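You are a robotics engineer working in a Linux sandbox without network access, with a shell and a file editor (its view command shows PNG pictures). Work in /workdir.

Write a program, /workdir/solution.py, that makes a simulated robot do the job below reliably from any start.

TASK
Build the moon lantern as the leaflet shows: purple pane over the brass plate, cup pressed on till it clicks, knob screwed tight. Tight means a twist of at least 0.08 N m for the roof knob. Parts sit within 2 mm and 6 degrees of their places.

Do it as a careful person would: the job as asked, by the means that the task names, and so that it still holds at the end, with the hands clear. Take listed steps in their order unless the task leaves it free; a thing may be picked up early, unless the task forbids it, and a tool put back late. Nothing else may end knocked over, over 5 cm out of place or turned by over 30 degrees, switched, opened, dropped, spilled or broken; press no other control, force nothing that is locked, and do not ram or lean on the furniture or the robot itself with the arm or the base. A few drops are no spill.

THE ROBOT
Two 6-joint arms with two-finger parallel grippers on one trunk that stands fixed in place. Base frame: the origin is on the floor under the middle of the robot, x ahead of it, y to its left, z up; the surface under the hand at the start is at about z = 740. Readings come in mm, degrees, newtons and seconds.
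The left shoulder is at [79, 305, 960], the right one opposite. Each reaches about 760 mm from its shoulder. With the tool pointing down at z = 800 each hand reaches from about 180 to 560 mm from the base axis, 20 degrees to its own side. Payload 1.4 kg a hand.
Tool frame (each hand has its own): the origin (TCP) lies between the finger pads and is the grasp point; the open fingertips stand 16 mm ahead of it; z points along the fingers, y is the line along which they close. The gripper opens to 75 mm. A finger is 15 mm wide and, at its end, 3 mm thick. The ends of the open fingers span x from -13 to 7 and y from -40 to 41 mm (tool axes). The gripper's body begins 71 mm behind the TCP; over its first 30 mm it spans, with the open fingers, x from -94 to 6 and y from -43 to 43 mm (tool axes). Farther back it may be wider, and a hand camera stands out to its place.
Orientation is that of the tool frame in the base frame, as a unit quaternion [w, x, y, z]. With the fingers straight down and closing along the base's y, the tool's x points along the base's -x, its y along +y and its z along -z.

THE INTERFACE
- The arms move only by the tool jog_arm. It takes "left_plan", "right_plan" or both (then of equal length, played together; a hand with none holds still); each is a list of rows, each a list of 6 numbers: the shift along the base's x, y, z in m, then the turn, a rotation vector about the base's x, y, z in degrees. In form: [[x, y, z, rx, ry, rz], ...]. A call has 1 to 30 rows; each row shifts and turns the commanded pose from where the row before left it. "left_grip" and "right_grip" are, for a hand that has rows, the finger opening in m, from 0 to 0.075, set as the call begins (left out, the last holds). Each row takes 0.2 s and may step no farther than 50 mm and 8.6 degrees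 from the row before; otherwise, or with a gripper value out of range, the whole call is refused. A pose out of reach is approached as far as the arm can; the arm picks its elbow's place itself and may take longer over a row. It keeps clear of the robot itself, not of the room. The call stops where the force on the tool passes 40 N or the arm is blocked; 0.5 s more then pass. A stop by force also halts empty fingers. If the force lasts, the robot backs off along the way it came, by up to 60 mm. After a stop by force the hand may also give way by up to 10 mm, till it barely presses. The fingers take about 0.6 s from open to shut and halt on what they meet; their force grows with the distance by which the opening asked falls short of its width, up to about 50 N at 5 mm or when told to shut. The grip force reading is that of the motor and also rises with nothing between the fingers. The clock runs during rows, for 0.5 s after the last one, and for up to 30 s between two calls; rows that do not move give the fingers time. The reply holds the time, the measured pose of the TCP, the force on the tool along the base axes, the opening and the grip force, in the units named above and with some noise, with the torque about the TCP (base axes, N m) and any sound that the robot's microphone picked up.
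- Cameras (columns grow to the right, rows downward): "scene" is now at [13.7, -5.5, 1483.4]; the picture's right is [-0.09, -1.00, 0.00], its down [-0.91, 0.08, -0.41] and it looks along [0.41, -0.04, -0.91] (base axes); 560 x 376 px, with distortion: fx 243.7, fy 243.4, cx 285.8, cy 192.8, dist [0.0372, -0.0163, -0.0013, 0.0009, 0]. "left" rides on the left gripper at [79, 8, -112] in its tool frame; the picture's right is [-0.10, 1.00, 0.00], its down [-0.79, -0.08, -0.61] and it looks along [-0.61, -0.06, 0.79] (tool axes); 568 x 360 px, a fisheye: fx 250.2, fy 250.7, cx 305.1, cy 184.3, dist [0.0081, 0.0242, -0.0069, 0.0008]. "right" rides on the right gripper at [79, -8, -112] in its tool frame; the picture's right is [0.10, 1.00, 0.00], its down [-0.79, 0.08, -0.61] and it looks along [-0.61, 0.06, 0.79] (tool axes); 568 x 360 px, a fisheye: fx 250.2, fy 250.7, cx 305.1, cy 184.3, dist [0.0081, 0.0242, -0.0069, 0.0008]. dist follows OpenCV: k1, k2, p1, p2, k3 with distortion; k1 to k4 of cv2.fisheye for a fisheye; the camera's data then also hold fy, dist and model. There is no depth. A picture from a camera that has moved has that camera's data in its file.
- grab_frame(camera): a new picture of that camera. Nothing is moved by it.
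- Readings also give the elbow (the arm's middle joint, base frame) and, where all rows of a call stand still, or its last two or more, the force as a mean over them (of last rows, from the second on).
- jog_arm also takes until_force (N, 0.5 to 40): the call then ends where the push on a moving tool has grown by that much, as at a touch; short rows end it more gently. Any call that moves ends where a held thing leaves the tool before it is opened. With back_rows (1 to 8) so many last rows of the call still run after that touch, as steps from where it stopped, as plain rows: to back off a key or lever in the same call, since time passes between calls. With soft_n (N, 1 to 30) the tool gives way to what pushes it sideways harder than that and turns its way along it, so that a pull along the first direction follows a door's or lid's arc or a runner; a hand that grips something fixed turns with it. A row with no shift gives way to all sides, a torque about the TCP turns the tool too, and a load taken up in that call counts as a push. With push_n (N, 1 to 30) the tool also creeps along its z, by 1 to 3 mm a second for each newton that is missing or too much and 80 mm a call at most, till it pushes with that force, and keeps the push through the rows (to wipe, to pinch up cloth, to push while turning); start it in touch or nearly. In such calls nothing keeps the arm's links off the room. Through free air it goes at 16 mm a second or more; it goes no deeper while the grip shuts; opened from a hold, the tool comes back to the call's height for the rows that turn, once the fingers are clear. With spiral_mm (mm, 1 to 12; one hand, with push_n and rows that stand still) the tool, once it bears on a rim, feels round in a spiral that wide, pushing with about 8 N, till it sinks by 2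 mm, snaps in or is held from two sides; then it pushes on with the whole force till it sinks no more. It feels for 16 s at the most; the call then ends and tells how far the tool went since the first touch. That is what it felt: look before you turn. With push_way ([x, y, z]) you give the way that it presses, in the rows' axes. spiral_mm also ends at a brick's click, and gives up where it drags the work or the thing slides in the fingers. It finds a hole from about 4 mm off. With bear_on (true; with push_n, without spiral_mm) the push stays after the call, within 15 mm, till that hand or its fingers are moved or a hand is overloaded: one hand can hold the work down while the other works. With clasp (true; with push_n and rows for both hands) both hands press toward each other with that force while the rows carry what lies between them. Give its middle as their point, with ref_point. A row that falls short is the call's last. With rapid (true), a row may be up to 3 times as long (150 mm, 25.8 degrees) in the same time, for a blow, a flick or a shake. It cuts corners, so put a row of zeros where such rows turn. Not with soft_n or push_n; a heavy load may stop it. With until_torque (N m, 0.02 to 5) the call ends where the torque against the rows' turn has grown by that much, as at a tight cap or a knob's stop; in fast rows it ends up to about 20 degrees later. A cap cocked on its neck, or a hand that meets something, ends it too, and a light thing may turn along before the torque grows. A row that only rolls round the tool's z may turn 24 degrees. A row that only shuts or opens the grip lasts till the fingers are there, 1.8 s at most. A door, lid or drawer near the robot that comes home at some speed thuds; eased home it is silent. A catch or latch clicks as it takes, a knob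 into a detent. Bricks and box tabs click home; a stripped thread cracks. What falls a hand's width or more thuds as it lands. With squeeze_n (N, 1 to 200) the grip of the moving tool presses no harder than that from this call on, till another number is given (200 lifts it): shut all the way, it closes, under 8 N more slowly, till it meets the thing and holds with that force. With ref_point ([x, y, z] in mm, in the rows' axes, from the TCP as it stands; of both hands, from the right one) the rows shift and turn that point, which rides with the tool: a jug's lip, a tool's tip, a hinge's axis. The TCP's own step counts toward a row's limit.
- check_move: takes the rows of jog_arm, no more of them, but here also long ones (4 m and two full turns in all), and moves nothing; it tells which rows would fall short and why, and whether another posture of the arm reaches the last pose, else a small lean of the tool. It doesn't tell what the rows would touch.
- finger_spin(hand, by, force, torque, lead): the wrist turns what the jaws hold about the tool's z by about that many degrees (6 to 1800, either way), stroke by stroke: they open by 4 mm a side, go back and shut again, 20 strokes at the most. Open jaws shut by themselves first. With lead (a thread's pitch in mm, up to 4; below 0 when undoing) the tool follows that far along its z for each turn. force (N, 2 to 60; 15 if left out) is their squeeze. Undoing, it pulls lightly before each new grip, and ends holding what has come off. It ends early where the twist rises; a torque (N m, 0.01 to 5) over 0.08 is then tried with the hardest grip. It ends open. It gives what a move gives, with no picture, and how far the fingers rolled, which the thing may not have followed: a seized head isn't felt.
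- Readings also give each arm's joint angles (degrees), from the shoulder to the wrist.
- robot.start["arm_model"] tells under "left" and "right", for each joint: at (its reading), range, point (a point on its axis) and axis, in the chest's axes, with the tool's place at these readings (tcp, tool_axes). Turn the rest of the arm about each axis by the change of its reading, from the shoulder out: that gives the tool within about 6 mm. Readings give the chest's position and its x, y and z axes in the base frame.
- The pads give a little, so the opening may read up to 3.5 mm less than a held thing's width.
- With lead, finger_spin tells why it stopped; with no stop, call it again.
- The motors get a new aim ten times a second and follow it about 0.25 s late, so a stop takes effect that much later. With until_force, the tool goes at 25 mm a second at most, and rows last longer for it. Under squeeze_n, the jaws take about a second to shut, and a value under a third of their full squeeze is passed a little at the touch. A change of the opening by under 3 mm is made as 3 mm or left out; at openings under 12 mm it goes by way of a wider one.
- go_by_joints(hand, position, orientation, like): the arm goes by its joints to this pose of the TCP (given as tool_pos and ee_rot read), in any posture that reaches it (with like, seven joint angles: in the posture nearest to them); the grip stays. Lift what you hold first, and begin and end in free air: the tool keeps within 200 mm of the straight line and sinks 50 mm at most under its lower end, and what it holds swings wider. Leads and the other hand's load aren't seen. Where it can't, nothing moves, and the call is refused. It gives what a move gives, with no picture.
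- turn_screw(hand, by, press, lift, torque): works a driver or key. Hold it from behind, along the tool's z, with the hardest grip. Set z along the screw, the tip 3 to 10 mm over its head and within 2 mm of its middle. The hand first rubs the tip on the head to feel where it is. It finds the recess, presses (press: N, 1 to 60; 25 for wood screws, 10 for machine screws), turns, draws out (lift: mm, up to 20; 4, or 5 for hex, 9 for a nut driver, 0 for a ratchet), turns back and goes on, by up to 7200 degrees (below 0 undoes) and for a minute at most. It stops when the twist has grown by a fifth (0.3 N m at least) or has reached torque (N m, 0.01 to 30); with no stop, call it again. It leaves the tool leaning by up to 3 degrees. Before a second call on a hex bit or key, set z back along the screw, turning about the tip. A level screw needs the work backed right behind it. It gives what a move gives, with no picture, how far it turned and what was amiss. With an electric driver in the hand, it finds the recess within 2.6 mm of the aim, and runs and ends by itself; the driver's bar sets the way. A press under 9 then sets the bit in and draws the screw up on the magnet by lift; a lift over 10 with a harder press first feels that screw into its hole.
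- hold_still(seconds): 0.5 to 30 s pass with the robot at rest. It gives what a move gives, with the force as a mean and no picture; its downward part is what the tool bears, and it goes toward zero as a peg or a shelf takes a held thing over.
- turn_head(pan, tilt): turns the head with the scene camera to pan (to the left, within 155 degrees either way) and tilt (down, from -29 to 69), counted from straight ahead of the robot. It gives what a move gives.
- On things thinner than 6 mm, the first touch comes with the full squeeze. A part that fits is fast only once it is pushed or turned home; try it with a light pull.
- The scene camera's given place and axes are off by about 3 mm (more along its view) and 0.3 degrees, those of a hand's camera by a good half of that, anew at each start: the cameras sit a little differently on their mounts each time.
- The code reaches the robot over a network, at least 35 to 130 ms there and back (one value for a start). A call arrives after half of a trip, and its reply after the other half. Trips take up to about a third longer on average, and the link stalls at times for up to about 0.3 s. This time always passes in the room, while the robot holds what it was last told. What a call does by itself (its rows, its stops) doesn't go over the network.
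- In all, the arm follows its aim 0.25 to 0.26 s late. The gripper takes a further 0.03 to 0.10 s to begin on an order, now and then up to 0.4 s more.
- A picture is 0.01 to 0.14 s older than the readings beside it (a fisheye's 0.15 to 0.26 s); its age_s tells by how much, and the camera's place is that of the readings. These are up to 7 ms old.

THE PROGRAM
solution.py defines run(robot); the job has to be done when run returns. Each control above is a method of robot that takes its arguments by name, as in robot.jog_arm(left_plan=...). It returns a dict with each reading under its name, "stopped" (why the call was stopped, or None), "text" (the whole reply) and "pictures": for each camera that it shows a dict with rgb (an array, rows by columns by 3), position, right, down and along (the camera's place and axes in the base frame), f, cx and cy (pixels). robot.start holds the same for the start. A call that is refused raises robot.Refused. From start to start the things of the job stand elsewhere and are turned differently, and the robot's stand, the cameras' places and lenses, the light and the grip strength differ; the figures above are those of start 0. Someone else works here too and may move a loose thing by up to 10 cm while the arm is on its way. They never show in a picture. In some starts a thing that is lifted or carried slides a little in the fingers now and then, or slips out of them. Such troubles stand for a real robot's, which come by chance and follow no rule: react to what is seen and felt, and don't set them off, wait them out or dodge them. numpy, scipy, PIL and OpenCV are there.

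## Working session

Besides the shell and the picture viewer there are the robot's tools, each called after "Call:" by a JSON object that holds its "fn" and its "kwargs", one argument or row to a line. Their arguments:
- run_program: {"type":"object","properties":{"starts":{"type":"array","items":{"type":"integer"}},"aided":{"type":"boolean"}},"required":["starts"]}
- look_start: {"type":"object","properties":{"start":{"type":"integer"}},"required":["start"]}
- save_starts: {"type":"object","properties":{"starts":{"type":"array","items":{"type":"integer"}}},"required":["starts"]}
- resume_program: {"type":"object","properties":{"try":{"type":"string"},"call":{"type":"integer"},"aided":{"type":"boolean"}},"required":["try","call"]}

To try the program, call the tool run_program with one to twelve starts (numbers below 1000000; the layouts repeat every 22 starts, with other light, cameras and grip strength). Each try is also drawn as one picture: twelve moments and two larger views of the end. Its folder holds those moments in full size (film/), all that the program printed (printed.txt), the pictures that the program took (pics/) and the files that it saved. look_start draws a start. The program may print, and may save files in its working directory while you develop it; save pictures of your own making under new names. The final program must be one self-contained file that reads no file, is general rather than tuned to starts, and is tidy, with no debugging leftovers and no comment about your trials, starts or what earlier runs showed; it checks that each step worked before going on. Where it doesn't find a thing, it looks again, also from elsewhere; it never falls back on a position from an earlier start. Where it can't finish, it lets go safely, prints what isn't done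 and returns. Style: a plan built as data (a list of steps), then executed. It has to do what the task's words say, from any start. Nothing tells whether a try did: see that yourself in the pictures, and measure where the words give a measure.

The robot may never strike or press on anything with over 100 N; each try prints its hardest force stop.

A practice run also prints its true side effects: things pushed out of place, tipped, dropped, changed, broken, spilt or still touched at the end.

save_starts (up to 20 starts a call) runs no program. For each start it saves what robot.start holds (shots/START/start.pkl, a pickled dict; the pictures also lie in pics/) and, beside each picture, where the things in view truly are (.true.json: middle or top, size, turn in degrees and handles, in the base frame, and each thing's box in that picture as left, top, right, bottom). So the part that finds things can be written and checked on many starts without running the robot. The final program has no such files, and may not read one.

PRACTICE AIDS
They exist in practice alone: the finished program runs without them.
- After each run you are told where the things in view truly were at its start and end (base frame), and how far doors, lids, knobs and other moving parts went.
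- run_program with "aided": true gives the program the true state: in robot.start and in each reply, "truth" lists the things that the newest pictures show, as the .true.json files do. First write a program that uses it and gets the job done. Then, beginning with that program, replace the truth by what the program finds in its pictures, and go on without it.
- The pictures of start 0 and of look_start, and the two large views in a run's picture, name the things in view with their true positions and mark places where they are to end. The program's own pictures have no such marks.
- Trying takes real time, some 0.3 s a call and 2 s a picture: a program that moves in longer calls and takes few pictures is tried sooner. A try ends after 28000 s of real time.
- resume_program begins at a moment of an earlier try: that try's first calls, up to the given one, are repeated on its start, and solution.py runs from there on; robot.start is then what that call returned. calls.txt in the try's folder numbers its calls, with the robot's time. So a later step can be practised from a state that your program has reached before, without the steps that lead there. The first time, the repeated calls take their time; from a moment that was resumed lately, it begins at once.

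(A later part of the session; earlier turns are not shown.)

```bash
cd /workdir && sed -n 118,135p src/e_belief.py && cat src/f_arm.py src/g_plan.py src/h_eyes.py
```

```text
        self.cov[block, block] = own

    @staticmethod
    def noise(place, sizes, about):
        carry = adjoint(inv(place) @ about) * sizes
        return carry @ carry.T

    def put(self, name, place, sizes):
        """A thing stands alone on the table."""
        self.holder.pop(name, None)
        self.parent.pop(name, None)
        about = shift(*apply(place, shape_of(name).middle)[:2], TABLE)
        self.assign(name, place, np.zeros((6, len(self.x))), self.noise(place, sizes + ON_TABLE, about))

    def join(self, name, parent, offset, sizes):
        """A thing sits in another one."""
        self.holder.pop(name, None)
        self.parent[name] = parent


# ---------------------------------------------------------------- driving an arm

class Trouble(Exception):
    """Something did not go as planned."""


STILL = np.radians([0.06, 0.1, 0.2, 0.2, 0.2, 0.3])  # smaller moves are left out, as a joint would jump past them
STROKE = np.radians([0.8, 1.3, 1.3, 1.3, 1.1, 1.1])  # after a move this long, a joint trails by its usual lag
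STIFFNESS = np.array([90, 90, 90, 25, 10, 10]) * 1e3  # N mm per radian
SHOULDER = np.eye(6)[1]


class Arm:
    """Sends joint paths as rows, leading each joint by its friction, and keeps the readings."""

    def __init__(self, robot, hand):
        self.robot, self.hand, self.chain = robot, hand, Chain(robot.start, hand)
        self.belief, self.q, self.slack, self.friction = None, None, np.zeros(6), np.ones(6)
        self.read(robot.start)
        self.aim = self.q.copy()
        self.mount = inv(self.chain.tool(self.q)) @ Picture(hand, robot.start["pictures"][hand]).told

    def read(self, reply):
        q = self.chain.joints(reply[self.hand + "_joint angles"])
        rate = self.chain.jacobian(q)[:3]
        miss = reply[self.hand + "_tool_pos"] - self.chain.tool(q)[:3, 3]
        q = q + rate.T @ np.linalg.solve(rate @ rate.T + 200 ** 2 * np.eye(3), miss)
        if self.belief:
            self.slack = np.clip(self.slack + (q - self.q) / np.radians(0.25), -1, 1)
            self.belief.arm_moved(self.hand, q - self.q)
        self.q, self.width, self.reply = q, reply[self.hand + "_width"], reply

    def lag(self, q):
        """How far friction, which grows with the weight that a joint bears, keeps it behind its command."""
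        points, axes, tool = self.chain.links(q)
        shoulder, elbow, wrist = np.cross(axes[1], points[1:4] - [points[4], points[4], tool[:3, 3]])[:, 2]
        return self.friction * np.radians([0.38, max(shoulder / 260, 0.7), max(elbow / 240, 0.9),
                                           0.8 + max(wrist, 0) / 370, 0.8, 0.8])

    def send(self, aims, pace=1.0, rest=0, grip=None, **options):
        """Leads the command through the given postures. Gives the last reply."""
        path = [self.aim]
        for aim in aims:
            tools = self.chain.tool(np.linspace(path[-1], aim, 9))
            way = norm(np.diff(tools[:, :3, 3], axis=0), axis=1).max()
            angle = np.degrees(norm(np.diff(tools[:, :3, :3], axis=0), axis=(1, 2)).max() / np.sqrt(2))
            path += list(np.linspace(path[-1], aim, 1 + max(1, int(np.ceil(8 * max(way / 45, angle / 8) / pace))))[1:])
        path += [path[-1]] * rest
        tools = self.chain.tool(np.array(path))
        rows = [[*(b[:3, 3] - a[:3, 3]) / 1000, *np.degrees(rotvec(b[:3, :3] @ a[:3, :3].T))] for a, b in zip(tools, tools[1:])]
        if grip is not None:
            options[self.hand + "_grip"] = grip / 1000
        for first in range(0, len(rows), 30):
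            self.read(self.robot.jog_arm(**{self.hand + "_plan": rows[first:first + 30]}, **options))
            self.aim = path[min(first + 30, len(rows))]
            if self.reply["stopped"]:
                self.aim = self.q.copy()
                break
        return self.reply

    def follow(self, postures, free=True, **options):
        """Moves through true postures and then takes the lead off. In free air, it learns from what is left over."""
        belief, aims, stroke = self.belief, [], np.zeros(6)
        true, here, slack, lead = belief.posture(self.hand), self.q, self.slack, self.aim - self.q
        for goal in postures:
            moving = np.abs(goal - true) > STILL
            sign = np.where(moving, np.sign(goal - true), slack)
            stroke = stroke * (sign == slack) + moving * np.abs(goal - true)
            true, slack = np.where(moving, goal, true), sign
            wanted = np.where(moving, self.lag(here) * slack, lead)
            if np.abs(wanted - lead).max() > 0.01:
                aims.append(here + 0.2 * lead + 0.8 * wanted)
            here = np.where(moving, belief.reading_for(self.hand, goal, slack), here)
            lead = np.where(moving, self.lag(here) * slack, lead)
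            aims.append(here + lead)
        reply = self.send(aims + [aims[-1]] * 2 + [here], **options)
        if reply["stopped"] or np.abs(self.q - here).max() > 0.09 and free:
            self.aim = self.q.copy()
            raise Trouble(f"the {self.hand} arm was held up ({reply['stopped']})")
        if free:
            short = (here - self.q) * (stroke > STROKE / 2)
            self.friction = np.clip(self.friction + 0.06 * short * slack / self.lag(here), 0.6, 1.6)
            self.aim = self.aim - np.where(np.abs(short) > 0.4 * self.lag(here), 0.6, 0.3) * short
        return reply

    def sink(self, angle, rows=6):
        """Lowers the hand by the shoulder alone, so that no other joint jumps."""
        start = self.q + SHOULDER * max(self.aim[1] - self.q[1], 1.1 * self.lag(self.q)[1])
        return self.send([(self.aim + start) / 2, *np.linspace(start, start + SHOULDER * angle, rows)], rest=1)

    def press(self, force, point, rows=4):
        """Bears down on a point with about this force; with none, takes the load off."""
        wrench = np.r_[-force * UP, np.cross(point - self.chain.tool(self.q)[:3, 3], -force * UP)]
        lead = self.chain.jacobian(self.q).T @ wrench / STIFFNESS
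        aim = self.q + lead + np.clip(2 * lead, -self.lag(self.q), self.lag(self.q))
        return self.send(np.linspace(self.aim, aim, rows + 1)[1:], rest=1)

    def grip(self, width, **options):
        return self.send([], rest=1, grip=width, **options)


# ---------------------------------------------------------------- room to move

FINGER_SKIN = [(side, shape.skin(8)) for side, shape in FINGERS]
PALM_SKIN, CAMERA_SKIN = PALM.skin(16), CAMERA.skin(16)
SKINS = {name: shape_of(name).skin(10) for name in NAMES if name in PANES + POSTS or name[-4:] not in ("rack", "flet")}
FAR = 30.0
LIFTS = np.radians([[0, -a, b, a - b - c, 0, 0] for a, b, c in
                    ((0, 0, 0), (7, 0, 3), (14, 3, 5), (22, 8, 6), (32, 16, 6), (44, 28, 4), (20, 22, -10), (30, 5, 20))])


class Room:
    """The room that an arm has among the things, with its fingers at some width and perhaps with a load."""

    def __init__(self, belief, hand, width, load=None, skip=(), extra=None, other=True):
        self.belief, self.hand, self.chain = belief, hand, belief.arms[hand].chain
        places = {name: belief.pose(name) for name in belief.local} | (extra or {})
        self.bodies = [(np.eye(4), STAND)] + [(p, shape_of(n)) for n, p in places.items() if n not in skip]
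        if other:
            self.bodies += belief.arm_bodies(HANDS[hand == "left"])
        self.backs = [inv(place) for place, _ in self.bodies]
        parts = [(skin + [0, side * width / 2, 0], 0) for side, skin in FINGER_SKIN]
        parts += [(PALM_SKIN, 4), (apply(belief.arms[hand].mount, CAMERA_SKIN), 4)] + ([(load, 0)] if load is not None else [])
        self.skin = np.vstack([points for points, _ in parts])
        self.margin = np.concatenate([np.full(len(points), margin) for points, margin in parts] + [np.full(12, 50)])

    def clearance(self, postures):
        joints, _, tools = self.chain.links(postures)
        links = [joints[:, k] + share * (joints[:, k + 1] - joints[:, k])
                 for k, count in ((2, 9), (3, 3)) for share in np.linspace(0, 1, count)]
        points = np.concatenate([self.skin @ tools[:, :3, :3].swapaxes(1, 2) + tools[:, None, :3, 3], np.stack(links, 1)], 1)
        least = np.minimum((points[..., 2] - self.margin).min(1) - TABLE, FAR)
        low, high = points.min(1) - FAR - 20, points.max(1) + FAR + 20
        for (place, shape), back in zip(self.bodies, self.backs):
            corners = apply(place, np.vstack(shape.corners))
            near = np.flatnonzero(((corners.min(0) < high) & (corners.max(0) > low)).all(1))
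            if len(near):
                local = apply(back, points[near])
                rows, columns = np.nonzero((np.abs(local - shape.middle) - (shape.box[1] - shape.middle)).max(2) < FAR + self.margin)
                np.minimum.at(least, near[rows], shape.distance(local[rows, columns]) - self.margin[columns])
        return least

    def path(self, start, goal, want=22.0):
        """A short way by straight joint moves that keeps clear of everything, and by how much it misses that."""
        ends = self.clearance(np.array([start, goal]))
        tips = self.chain.tool(np.array([start, goal]))[:, :3, 3]
        known = {}

        def shortfall(a, b):
            key = a.tobytes() + b.tobytes()
            if key not in known:
                postures = np.linspace(a, b, 2 + int(np.abs(b - a) @ [18, 18, 14, 9, 7, 5]))
                gone = norm(self.chain.tool(postures)[:, None, :3, 3] - tips, axis=2)
                need = np.minimum(want, (ends - 2 + 0.15 * gone).min(1))
                known[key] = max(0, (need - self.clearance(postures)).max()) + 100 * (self.chain.room(b) < 2 and b is not goal)
            return known[key]

        ways = [[start] + [start + a] * bool(a.any()) + [goal + b] * bool(b.any()) + [goal] for a in LIFTS for b in LIFTS]
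        ways.sort(key=lambda way: norm(np.diff(way, axis=0) * [2, 2, 1.5, 1, 0.5, 0.3], axis=1).sum())
        best = (np.inf, None)
        for way in ways:
            miss = 0
            for a, b in sorted(zip(way, way[1:]), key=lambda leg: norm(leg[1] - leg[0])):
                miss = max(miss, shortfall(a, b))
                if miss >= best[0]:
                    break
            best = min(best, (miss, way[1:]), key=lambda option: option[0])
            if best[0] == 0:
                break
        return best[1], best[0]


# ---------------------------------------------------------------- grasps

class Grip:
    """How a kind of thing is held: its width there, the fingers' room at each side, and the tool poses in its frame."""

    def __init__(self, width, gap, points, turns, leans, lift, entry, back=0.0):
        self.width, self.gap, self.lift, self.entry = width, gap, lift, entry
        options = [(point @ turn(z=a) @ turn(y=180 - lean) @ shift(z=-back), cost + ((lean - 12) / 25) ** 2 * (not back))
                   for point, cost in points for a in turns for lean in leans]
        self.poses, self.costs = np.array([o[0] for o in options]), np.array([o[1] for o in options])


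ROUND, SQUARE, LEANS = range(0, 360, 15), range(0, 360, 90), (-12, 0, 10, 20, 30, 40, 50)
GRIPS = {
    "cup": Grip(44, 14, [(shift(z=19), 0), (shift(z=22), 0.3)], ROUND, LEANS, 15, 6),
    "candle": Grip(36.5, 14, [(shift(z=36), 0)], ROUND, LEANS, 15, 11),
    "post": Grip(20, 9, [(shift(z=z), (z - 58) / 30) for z in (58, 72, 88)], SQUARE, LEANS, 26, 12),
    "pane": Grip(4, 11, [(shift(z=z), abs(z - 82) / 20) for z in (76, 82, 88)], (0, 180), LEANS, 30, 100),
    "crown": Grip(30, 11, [(quarter @ shift(0, -45, z), (z - 18) / 6) for quarter in QUARTERS for z in (18, 20)], (0, 180), LEANS, 15, 10),
    "roof": Grip(27.7, 12, [(shift(z=z), (z - 52) / 10) for z in (52, 55)], SQUARE, LEANS, 15, 10),
    "knob": Grip(28, 12, [(shift(z=13), 0)], range(0, 360, 30), (-135, -120, -105, -90, -75, -60, -45, 0, 45, 60, 75, 90, 105, 120, 135), 15, 10, 7),
}


def raised(poses, height):
    return poses + pose(np.zeros((3, 3)), height * UP) * [[1], [1], [1], [0]]


def backing(name, grasp):
    """How far a tool has to draw back for its fingertips to be clear of the thing."""
    points = apply(inv(grasp), SKINS[name])
    return float(26 - points[(points[:, 0] > -30) & (points[:, 0] < 16), 2].min())


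def strain(belief, hand, *tools):
    """A cost for postures near the arm's limits, infinite beyond them."""
    total = 0
    for tool in tools:
        q, room = belief.solve(hand, tool)
        reach = np.hypot(tool[..., 0, 3] + 30, np.minimum(np.abs(tool[..., 1, 3]), 60))
        total = np.maximum(total, np.where((room > 2) & (reach > 225), 6 / np.maximum(room, 2) + (q[..., 4] / 0.8) ** 2, np.inf))
    return total


def squeeze_cost(clearance):
    return np.where(clearance > 1.5, 3 / np.maximum(clearance, 1.5), np.inf)


def reach_costs(belief, name, hand, places, rise, able=True):
    """For each place of a thing and each grasp: what it costs to hold it there, to raise it and to draw back."""
    grip = GRIPS[kind(name)]
    axes = np.einsum("pi,gij->pgj", places[:, 2, :3], grip.poses[:, :3, :3])
    rows, columns = np.nonzero((np.abs(axes[..., 1]) < 0.28) & (axes[..., 2] < -0.45) & able)
    tools, costs = places[rows] @ grip.poses[columns], np.full(axes.shape[:2], np.inf)
    costs[rows, columns] = strain(belief, hand, tools, raised(tools, rise), tools @ shift(z=-42))
    if name == "knob":
        costs += (axes[..., 1] / 0.2) ** 2 + 8 * (1 + axes[..., 2]) ** 2
    return costs


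def pick_costs(belief, name, hand):
    """The cost of each grasp of a thing where it is. For a held thing, only the grasp that it is in counts."""
    grip, place = GRIPS[kind(name)], belief.pose(name)
    costs = grip.costs + reach_costs(belief, name, hand, place[None], grip.lift)[0]
    able = np.flatnonzero(np.isfinite(costs))
    if len(able):
        room = Room(belief, hand, grip.width + 2 * grip.gap, other=False)
        clear = [room.clearance(belief.solve(hand, place @ grip.poses[able] @ shift(z=-back))[0]) for back in (0, 30)]
        costs[able] += squeeze_cost(np.minimum(*clear))
    return costs


def fitting_grasps(name):
    """The grasps in which a thing can be fitted: the knob has to be held along its axis to be turned."""
    return GRIPS[kind(name)].poses[:, 2, 2] < (-0.99 if name == "knob" else 1)


def best_transfer(belief, name, goals, onward=None):
    """The cheapest way to take a thing to one of the goals: cost, hand, grasp and the goal's number.

    The goals are its places in the lantern, or, where their onward costs are given, places on the table."""
    grip, options = GRIPS[kind(name)], []
    for hand in HANDS:
        costs = pick_costs(belief, name, hand)
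        if onward is None:
            total = costs + reach_costs(belief, name, hand, goals, grip.entry + 20, np.isfinite(costs) & fitting_grasps(name))
        else:
            total = costs + reach_costs(belief, name, hand, goals, 20, np.isfinite(costs)) + onward[:, None]
        for flat in np.argsort(total, axis=None)[:150]:
            goal, grasp = np.unravel_index(flat, total.shape)
            options.append((total[goal, grasp], hand, grip.poses[grasp], goal))
    best = (np.inf, None, None, None)
    for cost, hand, grasp, goal in sorted(options, key=lambda option: option[0]):
        if cost + 0.6 >= best[0]:
            break
        room = Room(belief, hand, grip.width + 12, extra={name: goals[goal]}, other=False)
        tool = goals[goal] @ grasp
        cost += squeeze_cost(room.clearance(belief.solve(hand, np.array([tool, tool @ shift(z=-30)]))[0]).min())
        if cost < best[0]:
            best = (cost, hand, grasp, goal)
    return best


# ---------------------------------------------------------------- places on the table

def distance_map(bodies):
    """How far each cell of the grid is from the ground that the bodies cover."""
    free = np.ones(GRID[0].shape, np.uint8)
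    for place, shape in bodies:
        cells = (apply(place, np.vstack(shape.corners))[:, :2] - [GRID[0][0, 0], GRID[1][0, 0]]) / CELL
        cv2.fillConvexPoly(free, cv2.convexHull(np.rint(cells).astype(np.int32)), 0)
    return CELL * cv2.distanceTransform(free, cv2.DIST_L2, 5)


def resting_places(belief, name, table, keep_out=(), count=40):
    """Poses in which a thing can be put down on free table, and a cost for how crowded each is."""
    radius = norm(np.vstack(shape_of(name).corners)[:, :2], axis=1).max() + 8 * (name == "knob")
    others = [(belief.pose(n), shape_of(n)) for n in belief.local if n != name and n not in belief.holder]
    room = np.minimum(distance_map(others + list(keep_out)), table + 12) - radius
    spans = [np.hypot(GRID[0] - arm.chain.origin[0], GRID[1] - arm.chain.origin[1]) for arm in belief.arms.values()]
    crowding = np.where((room > 8) & (table > radius), 25 / np.clip(room, 8, 60), np.inf)
    merit = crowding + np.abs(np.minimum(*spans) - 370) / 100 + np.maximum(*spans) / 400 + np.maximum(270 - GRID[0], 0) / 20
    places, costs = [], []
    for _ in range(count):
        cell = np.unravel_index(merit.argmin(), merit.shape)
        if np.isfinite(merit[cell]):
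            for rest, _, _ in RESTS[name]:
                spot, centred = shift(GRID[0][cell], GRID[1][cell], TABLE), shift(*-apply(rest, shape_of(name).middle)[:2]) @ rest
                places += [spot @ turn(z=yaw) @ centred for yaw in range(0, 360, 30)]
                costs += [crowding[cell]] * 12
            merit[np.hypot(GRID[0] - GRID[0][cell], GRID[1] - GRID[1][cell]) < 45] = np.inf
    return np.reshape(places, (-1, 4, 4)), np.array(costs)


def onward_costs(belief, name, places, crowding, goals):
    """What it costs to get a thing from each place into one of the goals, at once or by way of another place."""
    grip = GRIPS[kind(name)]
    there = np.hstack([reach_costs(belief, name, hand, places, 20) + grip.costs for hand in HANDS]) + crowding[:, None]
    home = np.hstack([reach_costs(belief, name, hand, goals, grip.entry + 20, fitting_grasps(name)).min(0) for hand in HANDS])
    direct = (there + home).min(1)
    return crowding + np.minimum(direct, 4 + (there + (there + direct[:, None]).min(0)).min(1))


# ---------------------------------------------------------------- looking

class Eyes:
    """Takes pictures and keeps the belief true to them."""

    def __init__(self, robot, belief):
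        self.robot, self.belief = robot, belief
        self.tables, self.table, self.plate = {}, None, np.zeros(4)

    def sight(self, camera):
        picture = Picture(camera, self.robot.grab_frame(camera=camera)["pictures"][camera])
        if camera == "scene":
            self.belief.head = picture.told
        self.tables[camera] = picture.table_colour(self.belief.camera(camera)[0], self.tables.get(camera))
        picture.classify(self.tables[camera])
        return Sight(self.belief, picture)

    def look(self, camera, within=1e4):
        """Fits all that lies near a camera to a new picture. Gives the sight, with each seen thing's match."""
        belief, sight = self.belief, self.sight(camera)
        eye = belief.camera(camera)[0][:3, 3]
        names = [n for n in belief.local if n != "leaflet" and norm(belief.pose(n)[:3, 3] - eye) < within]
        sight.matches = sight.fit(names)
        if sight.matches.get("base", 0) > 0.6:
            self.find_plate(sight)
        return sight

    def map_table(self, sight):
        """The table's top, as the distance of each cell of the grid from its rim."""
        bare = (sight.from_above(0, 0)[0] > 0.5).astype(np.uint8)
        _, labels, sizes, _ = cv2.connectedComponentsWithStats(cv2.morphologyEx(bare, cv2.MORPH_OPEN, np.ones((3, 3))))
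        cells = np.argwhere(labels == 1 + sizes[1:, -1].argmax())[:, ::-1]
        top = cv2.fillConvexPoly(np.zeros_like(bare), cv2.convexHull(cells.astype(np.int32)), 1)
        self.table = CELL * cv2.distanceTransform(np.pad(top, 1), cv2.DIST_L2, 5)[1:-1, 1:-1]

    def discover(self, sight, name):
        """Finds a thing that is not known yet, and what a rack holds."""
        belief = self.belief
        contents = {"post rack": [(post, name, place, PLAY["post"]) for post, place in zip(POSTS, RACK_OF_POSTS)],
                    "pane rack": [(pane, name, place, PLAY["racked pane"]) for pane, place in zip(PANES, RACK_OF_PANES)]}
        if not sight.find(name, self.table > 0, contents.get(name, ())):
            return
        if name == "base":
            self.find_plate(sight)
        if name == "pane rack":
            face = np.array([[x, 0, z] for x in range(-32, 33, 8) for z in range(40, 95, 6)])
            tints = [[sight.tint(colour, apply(belief.pose(slot), face), [slot])[0] for slot in PANES] for colour in PANES]
            for pane, slot in zip(PANES, linear_sum_assignment(tints, maximize=True)[1]):
                belief.join(pane, name, RACK_OF_PANES[slot], PLAY["racked pane"])
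        if name == "post rack" and belief.pose(name)[1, 0] > 0:
            belief.relabel(name, turn(z=180))
            for content in contents[name]:
                belief.join(*content)
        if name in contents:
            sight.fit(belief.family(name))

    def find_plate(self, sight):
        """Keeps the base's frame turned to the side on which the pictures so far have shown most brass."""
        base = self.belief.pose("base")
        self.plate += [sight.tint("brass", apply(base @ quarter, PLATE), ["base"])[0] for quarter in QUARTERS]
        side = int(self.plate.argmax())
        if side:
            self.belief.relabel("base", QUARTERS[side])
            self.plate = np.roll(self.plate, -side)
```

```bash
cd /workdir && cat src/i_skills.py devhead.py xlib.py x4.py mk.py
```

```text
# ---------------------------------------------------------------- handling things

DOWN = turn(y=180)
PARKED = {hand: shift(130, side * 560, 1000) @ turn(z=side * 70) @ DOWN for hand, side in zip(HANDS, (1, -1))}
SOCKETS = [quarter @ shift(-45, -45, DECK) for quarter in QUARTERS]
SWAYS = np.radians([[a, b, c] for a in (-1.5, 0, 1.5) for b in (-2.5, -1.2, 0, 1.2, 2.5) for c in (-2, -1, 0, 1, 2)])
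HOVER = 5.0


class Fit:
    """How a thing goes into its place: how far off its tips may be, and the pushes that bring it home."""

    def __init__(self, within, forces, tips=((0, 0, 0),), inset=0.0, tilt=0.0):
        self.within, self.forces, self.tips = np.array(within), forces, np.array(tips, float)
        self.inset, self.tilt = inset, tilt
        self.targets = self.tips[:, :2] - inset * np.sign(self.tips[:, :2])

    def towards(self, point):
        """The same, tilted so that the tip nearer to the point goes in first."""
        return Fit(self.within, self.forces, self.tips, self.inset, np.copysign(self.tilt, point[0]))


FITS = {
    "cup": Fit((1.5, 1.5), (6, 12, 18, 24, 30)),
    "candle": Fit((1.0, 1.0), (3,)),
    "post": Fit((0.9, 0.9), (4, 8), [(0, 0, -12)]),
    "pane": Fit((1.3, 0.4), (3,), [(-39.5, 0, 0), (39.5, 0, 0)], 1.3, 8.0),
    "crown": Fit((1.0, 1.0), (4, 8), [(-45, -45, 0), (45, 45, 0)]),
    "roof": Fit((0.8, 0.8), (4, 8), [(-30, -30, 0), (30, 30, 0)]),
    "knob": Fit((1.0, 1.0), (3,)),
}


class Hands:
    """Moves, picks and puts, with a look before and after each."""

    def __init__(self, robot):
        self.robot, self.arms = robot, {hand: Arm(robot, hand) for hand in HANDS}
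        self.belief = Belief(self.arms)
        self.eyes = Eyes(robot, self.belief)
        for arm in self.arms.values():
            arm.belief = self.belief

    def held(self, hand):
        return next((name for name, holder in self.belief.holder.items() if holder == hand), None)

    def posture(self, hand, tool):
        posture, room = self.belief.solve(hand, tool)
        if room < 0:
            raise Trouble(f"the {hand} hand cannot reach {tool[:3, 3].round()}")
        return posture

    def park(self, hand):
        if norm(self.belief.tool(hand)[:3, 3] - PARKED[hand][:3, 3]) > 60:
            self.travel(hand, PARKED[hand], alone=False)

    def travel(self, hand, tool, grip=None, alone=True, want=22.0):
        """Goes round whatever is in the way, after the other arm has made room."""
        belief, name = self.belief, self.held(hand)
        if alone:
            self.park(HANDS[hand == "left"])
        load = apply(inv(belief.tool(hand)) @ belief.pose(name), SKINS[name]) if name else None
        room = Room(belief, hand, max(self.arms[hand].width, grip or 0), load, [name])
        way, miss = room.path(belief.posture(hand), self.posture(hand, tool), want)
        note("travel", hand, tool[:3, 3].round(), len(way), round(miss, 1))  #D
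        if miss > want / 2:
            raise Trouble(f"the {hand} hand has no free way to {tool[:3, 3].round()}")
        self.arms[hand].follow(way, pace=0.7 if name else 0.9, grip=grip)

    def glide(self, hand, tool, pace=0.25, **options):
        """Goes straight."""
        now = self.belief.tool(hand)
        way, turning = tool[:3, 3] - now[:3, 3], rotvec(tool[:3, :3] @ now[:3, :3].T)
        shares = np.linspace(0, 1, 2 + int(norm(way) / 35 + norm(turning) / 0.3))[1:]
        postures = [self.posture(hand, pose(rot(k * turning) @ now[:3, :3], now[:3, 3] + k * way)) for k in shares]
        return self.arms[hand].follow(postures, pace=pace, **options)

    def come_in(self, hand, goal, point, way, run=14.0):
        """Comes to a posture along a way, after a run-up that lets every joint arrive sliding, from a known side."""
        chain = self.arms[hand].chain
        tool, outward = chain.tool(goal), unit((point - chain.origin) * [1, 1, 0])
        turns = SWAYS @ np.array([outward, np.cross(UP, outward), UP])
        steps = np.linalg.solve(chain.jacobian(goal), np.c_[run * way + np.cross(turns, tool[:3, 3] - point), turns].T).T
        strokes = np.where([0, 1, 0, 0, 0, 0], steps, np.abs(steps)) / STROKE
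        step = steps[(strokes.clip(-1, 1).sum(1) - 8 * norm(turns, axis=1) - 3 * np.abs(steps).max(1)).argmax()]
        self.arms[hand].follow([goal - step * min(1, 0.12 / np.abs(step).max()), goal], pace=0.14)

    def look(self, hand, *names):
        """A close look. The named things have to be where they are thought to be."""
        sight = self.eyes.look(hand, 420)
        for name in names:
            if sight.matches.get(name, 1) < 0.5:
                raise Trouble(f"the {name} is not where it was")
        return sight

    def pick(self, name, hand, grasp):
        belief, arm, grip = self.belief, self.arms[hand], GRIPS[kind(name)]

        def at(back):
            return belief.pose(name) @ grasp @ shift(z=-back)

        def off(back):
            return (inv(at(back)) @ belief.tool(hand))[:3, 3]

        back = backing(name, grasp)
        self.travel(hand, at(back + 10), grip=grip.width + 2 * grip.gap)
        self.look(hand, name)
        note("pick", name, off(back + 10))  #D
        if norm(off(back)[:2]) > 4:
            self.glide(hand, at(back - 4))
        self.glide(hand, at(12))
        self.look(hand, name)
        for _ in range(4):
            self.come_in(hand, self.posture(hand, at(0)), at(0)[:3, 3], at(0)[:3, 2], 12)
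            note("  at", off(0))  #D
            if norm(off(0)) < 2.2:
                break
        self.look(hand, name)
        arm.grip(0, squeeze_n=200)
        note("  width", arm.width)  #D
        if abs(arm.width - grip.width + 1) > 3:
            arm.grip(grip.width + 2 * grip.gap)
            self.glide(hand, at(back))
            raise Trouble(f"the fingers missed the {name}")
        belief.take(name, hand, grasp)

    def lift(self, name, height):
        hand = self.belief.holder[name]
        self.glide(hand, shift(z=height) @ self.belief.tool(hand))
        self.belief.loosen(name, spread(0.7, 0, 0.7, 0.3, 1.5, 0.3))
        self.look(hand, name)

    def tool_for(self, name, place):
        """The tool pose that brings a held thing into a place."""
        return place @ inv(self.belief.pose(name)) @ self.belief.tool(self.belief.holder[name])

    def crossing(self, hand, place, fit, mouth):
        """How far off the tips of a held thing would meet the mouth's level if only the shoulder moved; their heights."""
        points, axes, _ = self.arms[hand].chain.links(self.belief.posture(hand))
        way = np.cross(axes[1], mouth[:3, 3] - points[1]) @ mouth[:3, :3]
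        tips = apply(inv(mouth) @ place, fit.tips)
        return (tips - tips[:, 2:] * way / way[2])[:, :2] - fit.targets, tips[:, 2]

    def poised(self, hand, fit, mouth):
        """The pose just over a mouth from which the shoulder alone brings each tip into its place."""
        place = mouth @ turn(y=fit.tilt)
        place = shift(z=HOVER - self.crossing(hand, place, fit, mouth)[1].min()) @ place
        off = self.crossing(hand, place, fit, mouth)[0]
        if fit.tilt:
            place = mouth @ turn(z=-np.degrees(np.diff(off[:, 1])[0] / np.diff(fit.targets[:, 0])[0])) @ inv(mouth) @ place
        return mouth @ shift(*-self.crossing(hand, place, fit, mouth)[0].mean(0)) @ inv(mouth) @ place

    def line_up(self, name, fit, mouth, tries=12):
        """Brings a held thing over the mouth of its place, again and again until it is seen to be true to it."""
        belief, hand = self.belief, self.belief.holder[name]

        def true(attempt):
            off, heights = self.crossing(hand, belief.pose(name), fit, mouth())
            note("    line", off, heights)  #D
            return norm(off / fit.within, axis=1).max() < 1 + attempt / tries and heights.min() > 0.5

        for attempt in range(tries):
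            place = self.poised(hand, fit, mouth())
            self.come_in(hand, self.posture(hand, self.tool_for(name, place)), mouth()[:3, 3], -UP)
            if true(attempt) or attempt == 0:
                self.look(hand)
                if true(attempt):
                    return

    def dip(self, name, fit, mouth):
        """Lowers a lined-up thing, tip after tip. Tells whether all went in."""
        belief, hand = self.belief, self.belief.holder[name]
        arm, reach = self.arms[hand], norm((mouth[:3, 3] - self.arms[hand].chain.origin)[:2])
        for tip in ([np.min, np.max] if fit.tilt else [np.max]):
            for push in range(4):
                height = tip(self.crossing(hand, belief.pose(name), fit, mouth)[1])
                if height < -3:
                    break
                if push > 1 and height < 1 or push == 3:
                    return False
                arm.sink((max(height, 0) + 3) / reach)
                note("     dip", *self.crossing(hand, belief.pose(name), fit, mouth))  #D
        return True

    def jolted(self, name, parent):
        """After a touch the arm, the held thing and the work may all have given way a little."""
        self.belief.arm_touched(self.belief.holder[name])
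        self.belief.loosen(name, spread(0.3, 0, 0.3, 0.2, 0.5, 0.2))
        self.belief.loosen(self.belief.root(parent), spread(0.8, 0.8, 0, 0, 0, 0.5))

    def insert(self, name, parent, offset):
        """Carries a held thing to its place in another one and sets it in."""
        belief, hand, entry = self.belief, self.belief.holder[name], GRIPS[kind(name)].entry
        arm, aside = self.arms[hand], np.zeros(2)

        def place():
            return belief.pose(parent) @ offset

        def mouth():
            return place() @ shift(*aside, entry)

        def hover():
            return self.tool_for(name, shift(z=14) @ self.poised(hand, fit, mouth()))

        fit = FITS[kind(name)].towards(apply(inv(place()), arm.chain.origin))
        self.travel(hand, hover())
        self.look(hand, name, belief.root(parent))
        for attempt in range(12):
            self.line_up(name, fit, mouth)
            if self.dip(name, fit, mouth()):
                break
            note("   BLOCKED")  #D
            self.glide(hand, hover(), free=False)
            self.jolted(name, parent)
            aside = fit.within * 0.5 * np.sqrt(attempt) * [np.sin(2.4 * attempt), np.cos(2.4 * attempt)]
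        else:
            raise Trouble(f"the {name} does not go in")
        for height in np.arange(entry - 12, 0, -45):
            self.glide(hand, self.tool_for(name, shift(z=height) @ place()), free=False, pace=0.15)
            note("   down", untwist(inv(place()) @ belief.pose(name)) * [1, 1, 1, 57, 57, 57], truths(arm.reply, place()))  #D
        if (inv(place()) @ belief.pose(name))[2, 3] > 6:
            self.glide(hand, self.tool_for(name, place()), free=False, pace=0.15)
        for force in fit.forces:
            clicked = "snap" in arm.press(force, place()[:3, 3])["text"]
            note("   press", force, untwist(inv(place()) @ belief.pose(name)) * [1, 1, 1, 57, 57, 57], truths(arm.reply, place()))  #D
            if clicked:
                break
        self.let_go(name, parent, offset)
        note("   after", untwist(inv(place()) @ belief.pose(name)) * [1, 1, 1, 57, 57, 57], truths(arm.reply, place()))  #D

    def put_down(self, name, place):
        """Carries a held thing to a place on the table."""
        belief, hand = self.belief, self.belief.holder[name]
        arm, middle = self.arms[hand], apply(place, shape_of(name).middle)

        def height():
            return apply(belief.pose(name), SKINS[name])[:, 2].min() - TABLE

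        self.travel(hand, self.tool_for(name, shift(z=18) @ place))
        self.look(hand, name)
        self.come_in(hand, self.posture(hand, self.tool_for(name, shift(z=4) @ place)), middle, -UP)
        for _ in range(4):
            before = height()
            arm.sink((max(before, 0) + 3) / norm((middle - arm.chain.origin)[:2]))
            note("   sink", before, height())  #D
            if height() < 2.5 and before - height() < 1:
                break
        middle_now = apply(belief.pose(name), shape_of(name).middle)
        self.let_go(name, offset=shift(*(middle_now - middle)[:2]) @ place)

    def let_go(self, name, parent=None, offset=None):
        belief, hand, grip = self.belief, self.belief.holder[name], GRIPS[kind(name)]
        grasp = inv(belief.pose(name)) @ belief.tool(hand)
        self.arms[hand].press(0, self.belief.tool(hand)[:3, 3], 2)
        self.arms[hand].grip(grip.width + 12)
        if parent:
            belief.join(name, parent, offset, PLAY[kind(name)])
            belief.loosen(belief.root(name), spread(1.5, 1.5, 0, 0, 0, 1))
        else:
            belief.set_down(name, offset)
        self.glide(hand, belief.pose(name) @ grasp @ shift(z=-backing(name, grasp)))
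        return self.look(hand)


# ---- dev
import pickle, time
LOG = []
def note(*a):
    with open("notes.txt", "a") as f: print("[%d]" % CALLS[0], *[str(np.round(x, 1).tolist()).replace(" ", "") if isinstance(x, np.ndarray) else round(x, 2) if isinstance(x, float) else x for x in a], file=f)
CALLS = [0]
class Rec:
    def __init__(s, r): s.r = r; s.start = r.start; s.Refused = r.Refused
    def __getattr__(s, n):
        def call(**kw):
            r = getattr(s.r, n)(**kw); CALLS[0] += 1
            LOG.append((CALLS[0], n, kw, {k: v for k, v in r.items() if k != "pictures"}))
            odd = [l for l in r["text"].split("\n") if not l.startswith(("left_", "right_", "chest", "head pan", "time_s", "left joints", "right joints", "stops so far"))]
            if odd and n != "grab_frame": note("   >>", n, odd)
            return r
        return call
def state(h):
    b = h.belief
    return dict(b={k: v for k, v in b.__dict__.items() if k != "arms"}, e={k: v for k, v in h.eyes.__dict__.items() if k not in ("robot", "belief")},
                a={n: {k: (v.__dict__ if k == "chain" else v) for k, v in a.__dict__.items() if k not in ("robot", "belief", "reply")} for n, a in h.arms.items()},
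                h={k: v for k, v in h.__dict__.items() if k not in ("robot", "arms", "belief", "eyes")}, calls=CALLS[0])
def revive(cls, robot, st):
    h = cls.__new__(cls); h.robot = robot; h.arms = {}; h.__dict__.update(st["h"])
    h.belief = Belief.__new__(Belief); h.belief.__dict__.update(st["b"], arms=h.arms)
    h.eyes = Eyes.__new__(Eyes); h.eyes.__dict__.update(st["e"], robot=robot, belief=h.belief)
    for n, d in st["a"].items():
        a = h.arms[n] = Arm.__new__(Arm); a.__dict__.update(d, robot=robot, belief=h.belief); a.chain = Chain.__new__(Chain); a.chain.__dict__.update(d["chain"])
    CALLS[0] = st["calls"]
    return h
CUR = [None]
def mark(tag):
    os.makedirs("st", exist_ok=True); pickle.dump(state(CUR[0]), open("st/m%03d.pkl" % CALLS[0], "wb")); note("==== MARK", tag, "cpu %d" % time.process_time())
_sight = Eyes.sight
def _s(self, camera):
    st = pickle.dumps(state(CUR[0])) if CUR[0] else None
    s = _sight(self, camera); p = s.picture
    if st:
        os.makedirs("st", exist_ok=True)
        pickle.dump((st, camera, dict(rgb=p.rgb, f=p.focal[0], fy=p.focal[1], cx=p.centre[0], cy=p.centre[1], dist=p.lens, model="fisheye" if p.fisheye else "", right=p.told[:3, 0], down=p.told[:3, 1], along=p.told[:3, 2], position=p.told[:3, 3])), open("st/p%03d.pkl" % CALLS[0], "wb"))
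    return s
Eyes.sight = _s
_look = Eyes.look
def _l(self, *a, **k):
    s = _look(self, *a, **k); low = " ".join("%s %.2f" % (n, v) for n, v in s.matches.items() if v < 0.62)
    if low: note("     low:", low)
    return s
Eyes.look = _l
def truths(reply,place,r=75):
    return ' '.join('%s(%s/%d/%d)'%(t['name'].split()[-1][:4],','.join('%d'%v for v in t['centre']),t['yaw'],t['tilt']) for t in reply.get('truth',[]) if norm(np.array(t['centre'][:2])-place[:2,3])<r and t['name'] not in('battery candle','candle cup') and (t['tilt'] or t['name']!='grooved post'))
import traceback
def run(robot):
    try: main(Rec(robot))
    except Exception: note(traceback.format_exc()); print(traceback.format_exc()[-600:])
    finally: pickle.dump(LOG,open('log.pkl','wb'))
def survey(h):
    for hand in HANDS: h.park(hand)
    h.robot.turn_head(pan=0,tilt=62); s=h.eyes.sight('scene'); h.eyes.map_table(s)
    for n in RESTS: h.eyes.discover(s,n)
    for hand,side in zip(HANDS,(1,-1)):
        for tool in (shift(330,side*380,970)@turn(z=side*15)@turn(y=175),shift(360,side*110,960)@turn(z=-side*25)@turn(y=168)):
            h.travel(hand,tool,want=40); h.eyes.look(hand)
    mark('survey')
def fetch(h,name,parent,offsets,hands=HANDS):
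    b=h.belief; g=GRIPS[kind(name)]; offsets=np.array(offsets)
    cost,hand,grasp,k=best_transfer(b,name,b.pose(parent)@offsets,g.entry,hands=hands); note('plan',name,cost,hand,k,'lean',180-tilt_of(grasp),grasp[:3,3])
    h.pick(name,hand,grasp); h.lift(name,g.lift); off=offsets[k]
    h.travel(hand,h.tool_for(name,shift(z=g.entry+22)@b.pose(parent)@off)); h.look(hand); note('  hover',h.miss(name,b.pose(parent)@off))
    return hand,off
def down(h,name,parent,off,heights,**kw):
    b=h.belief; hand=b.holder[name]; a=h.arms[hand]
    for z in heights:
        h.glide(hand,h.tool_for(name,shift(z=z)@b.pose(parent)@off),free=False,**kw); pre=h.miss(name,b.pose(parent)@off)
        b.loosen(name,spread(.5,0,.5,.3,.7,.3)); b.loosen(b.root(parent),spread(1,1,0,0,0,.5)); h.look(hand)
        note('  down',z,pre,h.miss(name,b.pose(parent)@off),'lag',np.degrees(a.aim-a.q),'F',np.array(a.reply[hand+'_contact_force']))
SPIN=[turn(z=a) for a in ROUND]
def stat(h,name,P,tag):
    b=h.belief; hand=b.holder[name]; a=h.arms[hand]; note('  '+tag,h.miss(name,P),'lag',np.degrees(a.aim-a.q),'F',np.array(a.reply[hand+'_contact_force']))
def relook(h,name,parent):
    b=h.belief; b.arm_touched(b.holder[name]); b.loosen(name,spread(.3,0,.3,.3,.5,.3)); b.loosen(b.root(parent),spread(1,1,0,0,0,.5)); h.look(b.holder[name])
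def put_in(h,name,parent,off,within,forces,tries=4,bias=np.eye(4)):
    b=h.belief; hand=b.holder[name]; a=h.arms[hand]; g=GRIPS[kind(name)]; P=lambda:b.pose(parent)@off; M=lambda:shift(z=g.entry)@P()
    for t in range(tries):
        h.line_up(name,lambda:M()@bias,within); c=h.crossing(name,M())[0]; d=h.dip(name,M(),6); stat(h,name,M(),'DIP %s -> %.1f'%(c.round(1).tolist(),d))
        if d>3: break
        relook(h,name,parent); stat(h,name,M(),'seen')
    else: raise Trouble('no entry')
    z=g.entry-6
    while z>4:
        z=max(z-25,0); h.glide(hand,h.tool_for(name,shift(z=z)@P()),free=False,pace=.12); stat(h,name,P(),'down %d'%z)
    for f in forces:
        r=a.press(f,P()[:3,3]); stat(h,name,P(),'press %d'%f)
        if 'snap' in r['text']: break
    relook(h,name,parent); stat(h,name,P(),'seen')
    h.let_go(name,parent,off); note('  after',untwist(inv(P())@b.pose(name))*[1,1,1,57,57,57]); mark(name+' done')
def truth(h,*words):
    t=h.robot.grab_frame(camera='scene').get('truth',[]); note('TRUTH',[(x['name'],x['centre'],x['yaw'],x['tilt']) for x in t if any(w in x['name'] for w in words)])

def resume(robot,run,call):
    import glob
    d=glob.glob(f'/workdir/runs/{run}*')[0]; f=d+'/st/m%03d.pkl'%call
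    st=pickle.load(open(f,'rb')) if os.path.exists(f) else pickle.loads(pickle.load(open(d+'/st/p%03d.pkl'%(call+1),'rb'))[0])
    h=CUR[0]=revive(globals().get('Builder',Hands),robot,st); CALLS[0]=call
    for a in h.arms.values(): a.reply=robot.start; a.__dict__.pop('lag',0); a.__dict__.setdefault('friction',np.ones(6))
    return h,h.belief
def tr(reply,*names):
    return ' '.join('%s/%d/%d'%(','.join('%d'%v for v in t['centre']),t['yaw'],t['tilt']) for t in reply.get('truth',[]) if any(n in t['name'] for n in names) and t['centre'][1]>-200)
def do(h,name,parent,offsets,hands=HANDS):
    b=h.belief; g=GRIPS[kind(name)]; offsets=np.array(offsets)
    cost,hand,grasp,k=best_transfer(b,name,b.pose(parent)@offsets); note('PLAN',name,cost,hand,k)
    note('lean',180-tilt_of(grasp),grasp[:3,3])
    h.pick(name,hand,grasp); h.lift(name,g.lift); mark('lifted'); h.insert(name,parent,offsets[k]); mark(name+' done'); return k
exec(open('/workdir/xlib.py').read())
def main(robot):
    h,b=resume(robot,'012',195); b.join('candle','cup',shift(z=9),PLAY['candle'])
    for n in ('purple','orange','yellow','teal'):
        do(h,n,'base',[QUARTERS[PANES.index(n)]@shift(0,-45,DECK)@turn(z=a) for a in (0,180)])
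    do(h,'crown','base',[shift(z=DECK+100)@q for q in QUARTERS])
    do(h,'roof','crown',[shift(z=2)@q for q in QUARTERS])
import glob,sys,re
src=''.join(open(f).read() for f in sorted(glob.glob('/workdir/src/*.py')))
if sys.argv[1]=='final': out=re.sub(r'.*#D\n','',src)
else: out=src+open('/workdir/devhead.py').read()+open(sys.argv[1]).read()
compile(out,'solution.py','exec'); open('/workdir/solution.py','w').write(out); print(len(out.split('\n')),'lines')
```

```bash
cd /workdir && cat dev.py show.py t13.py; ls; ls runs | tail -30
```

```text
import glob,pickle,sys,time,io,contextlib,json
for f in sorted(glob.glob('/workdir/src/*.py')): exec(compile(open(f).read(),f,'exec'))
_l0,_s0=Eyes.look,Eyes.sight
exec(open('/workdir/devhead.py').read()); Eyes.look,Eyes.sight=_l0,_s0
def note(*a): print(*[np.round(x,1).tolist() if isinstance(x,np.ndarray) else round(x,2) if isinstance(x,float) else x for x in a])
np.set_printoptions(precision=2,suppress=True,linewidth=220)
def save(n,im): cv2.imwrite('/workdir/v/'+n+'.png',np.ascontiguousarray(im[...,::-1]))
def rundir(r): return glob.glob(f'/workdir/runs/{r}*')[0]
def true_poses(truth):
    out={}; posts=[]; panes=[]
    for t in truth:
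        n=t['name']; x,y,z=t['centre']; Y=turn(z=t['yaw'])
        if n=='roof knob': out['knob']=shift(x,y,z)@Y@turn(y=t['tilt'])@shift(z=-17.5)
        elif n=='grooved post': posts.append(shift(x,y,z-49)@Y)
        elif n=='lantern pane': panes.append(shift(x,y,z)@Y@turn(x=1)@shift(z=-49))
        elif n.split()[0] in('lantern','battery','candle','pane','post'): out[{'lantern base':'base','battery candle':'candle','lantern crown':'crown','lantern roof':'roof','candle cup':'cup','pane holder':'pane rack','post holder':'post rack'}[n]]=shift(x,y,t['foot_top_z'][0])@Y
    if len(posts)==4: out.update({f'post {i+1}':p for i,p in enumerate(posts)})
    if len(panes)==4: out.update(zip(('purple','orange','teal','yellow'),panes))
    return out
def q2R(q): return Rotation.from_quat([q[1],q[2],q[3],q[0]]).as_matrix()
def overlay(sight,names=None,s=2,matches={}):
    p=sight.picture; b=sight.belief; im=cv2.resize((255*(p.rgb/255.)**.75).astype(np.uint8),None,fx=s,fy=s,interpolation=cv2.INTER_CUBIC); back=inv(b.camera(p.camera)[0])
    for n,o in sight.outlines(names or list(b.local)).items():
        u=(p.project(apply(back@b.pose(n),o.points))+.5)*s-.5
        for q,r in zip(u,o.rim): cv2.circle(im,tuple(np.round(q*16).astype(int)),10,(255,0,255) if r else (0,255,255),-1,cv2.LINE_AA,4)
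        if n in matches: cv2.putText(im,'%.2f'%matches[n],tuple(u[u[:,1].argmin()].astype(int)),0,.5,(255,255,0) if matches[n]>.6 else (255,0,0),1,cv2.LINE_AA)
    return im
class Still:
    def __init__(s,cam,data): s.r={'pictures':{cam:data}}
    def grab_frame(s,camera): return s.r
def snap(r,call,cls=None):
    st,cam,data=pickle.load(open(rundir(r)+'/st/p%03d.pkl'%int(call),'rb')); return revive(cls or globals().get('Builder',Hands),Still(cam,data),pickle.loads(st)),cam
def marked(r,call): return revive(globals().get('Builder',Hands),None,pickle.load(open(rundir(r)+'/st/m%03d.pkl'%int(call),'rb')))
# show.py run scale call[:x0,y0,x1,y1] ...   (refits from the saved state; call prefixed with r = raw)
from dev import *
sc=float(sys.argv[2]); ims=[]
for a in sys.argv[3:]:
    run=sys.argv[1]
    if '/' in a: run,a=a.split('/')
    c,_,box=a.partition(':'); h,cam=snap(run,c.lstrip('r'))
    if c[0]=='r': im=cv2.resize((255*(h.eyes.sight(cam).picture.rgb/255.)**.75).astype(np.uint8),None,fx=sc,fy=sc,interpolation=cv2.INTER_CUBIC)
    else: S=h.eyes.look(cam,420 if cam!='scene' else 1e4); im=overlay(S,s=sc,matches=S.matches)
    x0,y0,x1,y1=(int(float(v)*sc) for v in (box.split(',') if box else (0,0,560,360))); im=np.ascontiguousarray(im[y0:y1,x0:x1]); cv2.putText(im,a.split(':')[0],(3,15),0,.6,(0,255,0),2); ims.append(im)
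H,W=max(i.shape[0] for i in ims),max(i.shape[1] for i in ims); ims=[np.pad(i,((0,H-i.shape[0]),(0,W-i.shape[1]),(0,0))) for i in ims]
n=max(1,min(len(ims),1600//W))
while len(ims)%n: ims.append(ims[0]*0)
save('a',np.vstack([np.hstack(ims[i:i+n]) for i in range(0,len(ims),n)]))
from dev import *
h=marked('021',387); b=h.belief
for a in h.arms.values(): a.reply={}
b.put('knob',true_poses([dict(name='roof knob',centre=[428,72,754],yaw=83,tilt=90)])['knob'],spread(1,1,0,0,0,2))
goals=np.array([b.pose('roof')@shift(z=56)@turn(z=a) for a in ROUND])
t=time.time(); print(best_transfer(b,'knob',goals)[:2],time.time()-t)
for hand in HANDS: print(reach_costs(b,'knob',hand,goals,30,fitting_grasps('knob')).min(1))
P,c=resting_places(b,'knob',h.eyes.table); print(len(P),time.time()-t)
o=onward_costs(b,'knob',P,c,goals); print(time.time()-t,o.min(),np.isfinite(o).mean())
r=best_transfer(b,'knob',P,o); print(time.time()-t,r[:2]); print(r[2]); print(P[r[3]],o[r[3]])
a1.pkl
a1.py
a2.pkl
a2.py
a3.py
a4.py
a5.py
a6.py
a7.py
a8.py
crop.py
dev.py
devhead.py
e6.py
e7.py
explib.py
fr.py
fr2.py
fr3.py
fr4.py
jl.py
kin.py
mk.py
mont.py
pics
runs
shots
show.py
solution.py
src
start0
t1.py
t10.py
t11.py
t12.py
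t13.py
t2.pkl
t2.py
t3.py
t4.py
t5.py
t6.pkl
t6.py
t7.pkl
t7.py
t8.py
t9.py
v
vis0.py
vis1.py
x1.py
x2.py
x3.py
x4.py
x5.py
x6.py
xlib.py
006_start0
007_start22
007_start23
007_start24
007_start25
007_start26
007_start27
007_start28
007_start29
007_start30
007_start31
007_start32
008_start0
009_start0
009_start23
010_start0
010_start23
011_start0
012_start0
013_start0
014_start0
015_start0
016_start0
017_start0
018_start0
019_start0
019_start23
019_start26
020_start0
021_start0
```

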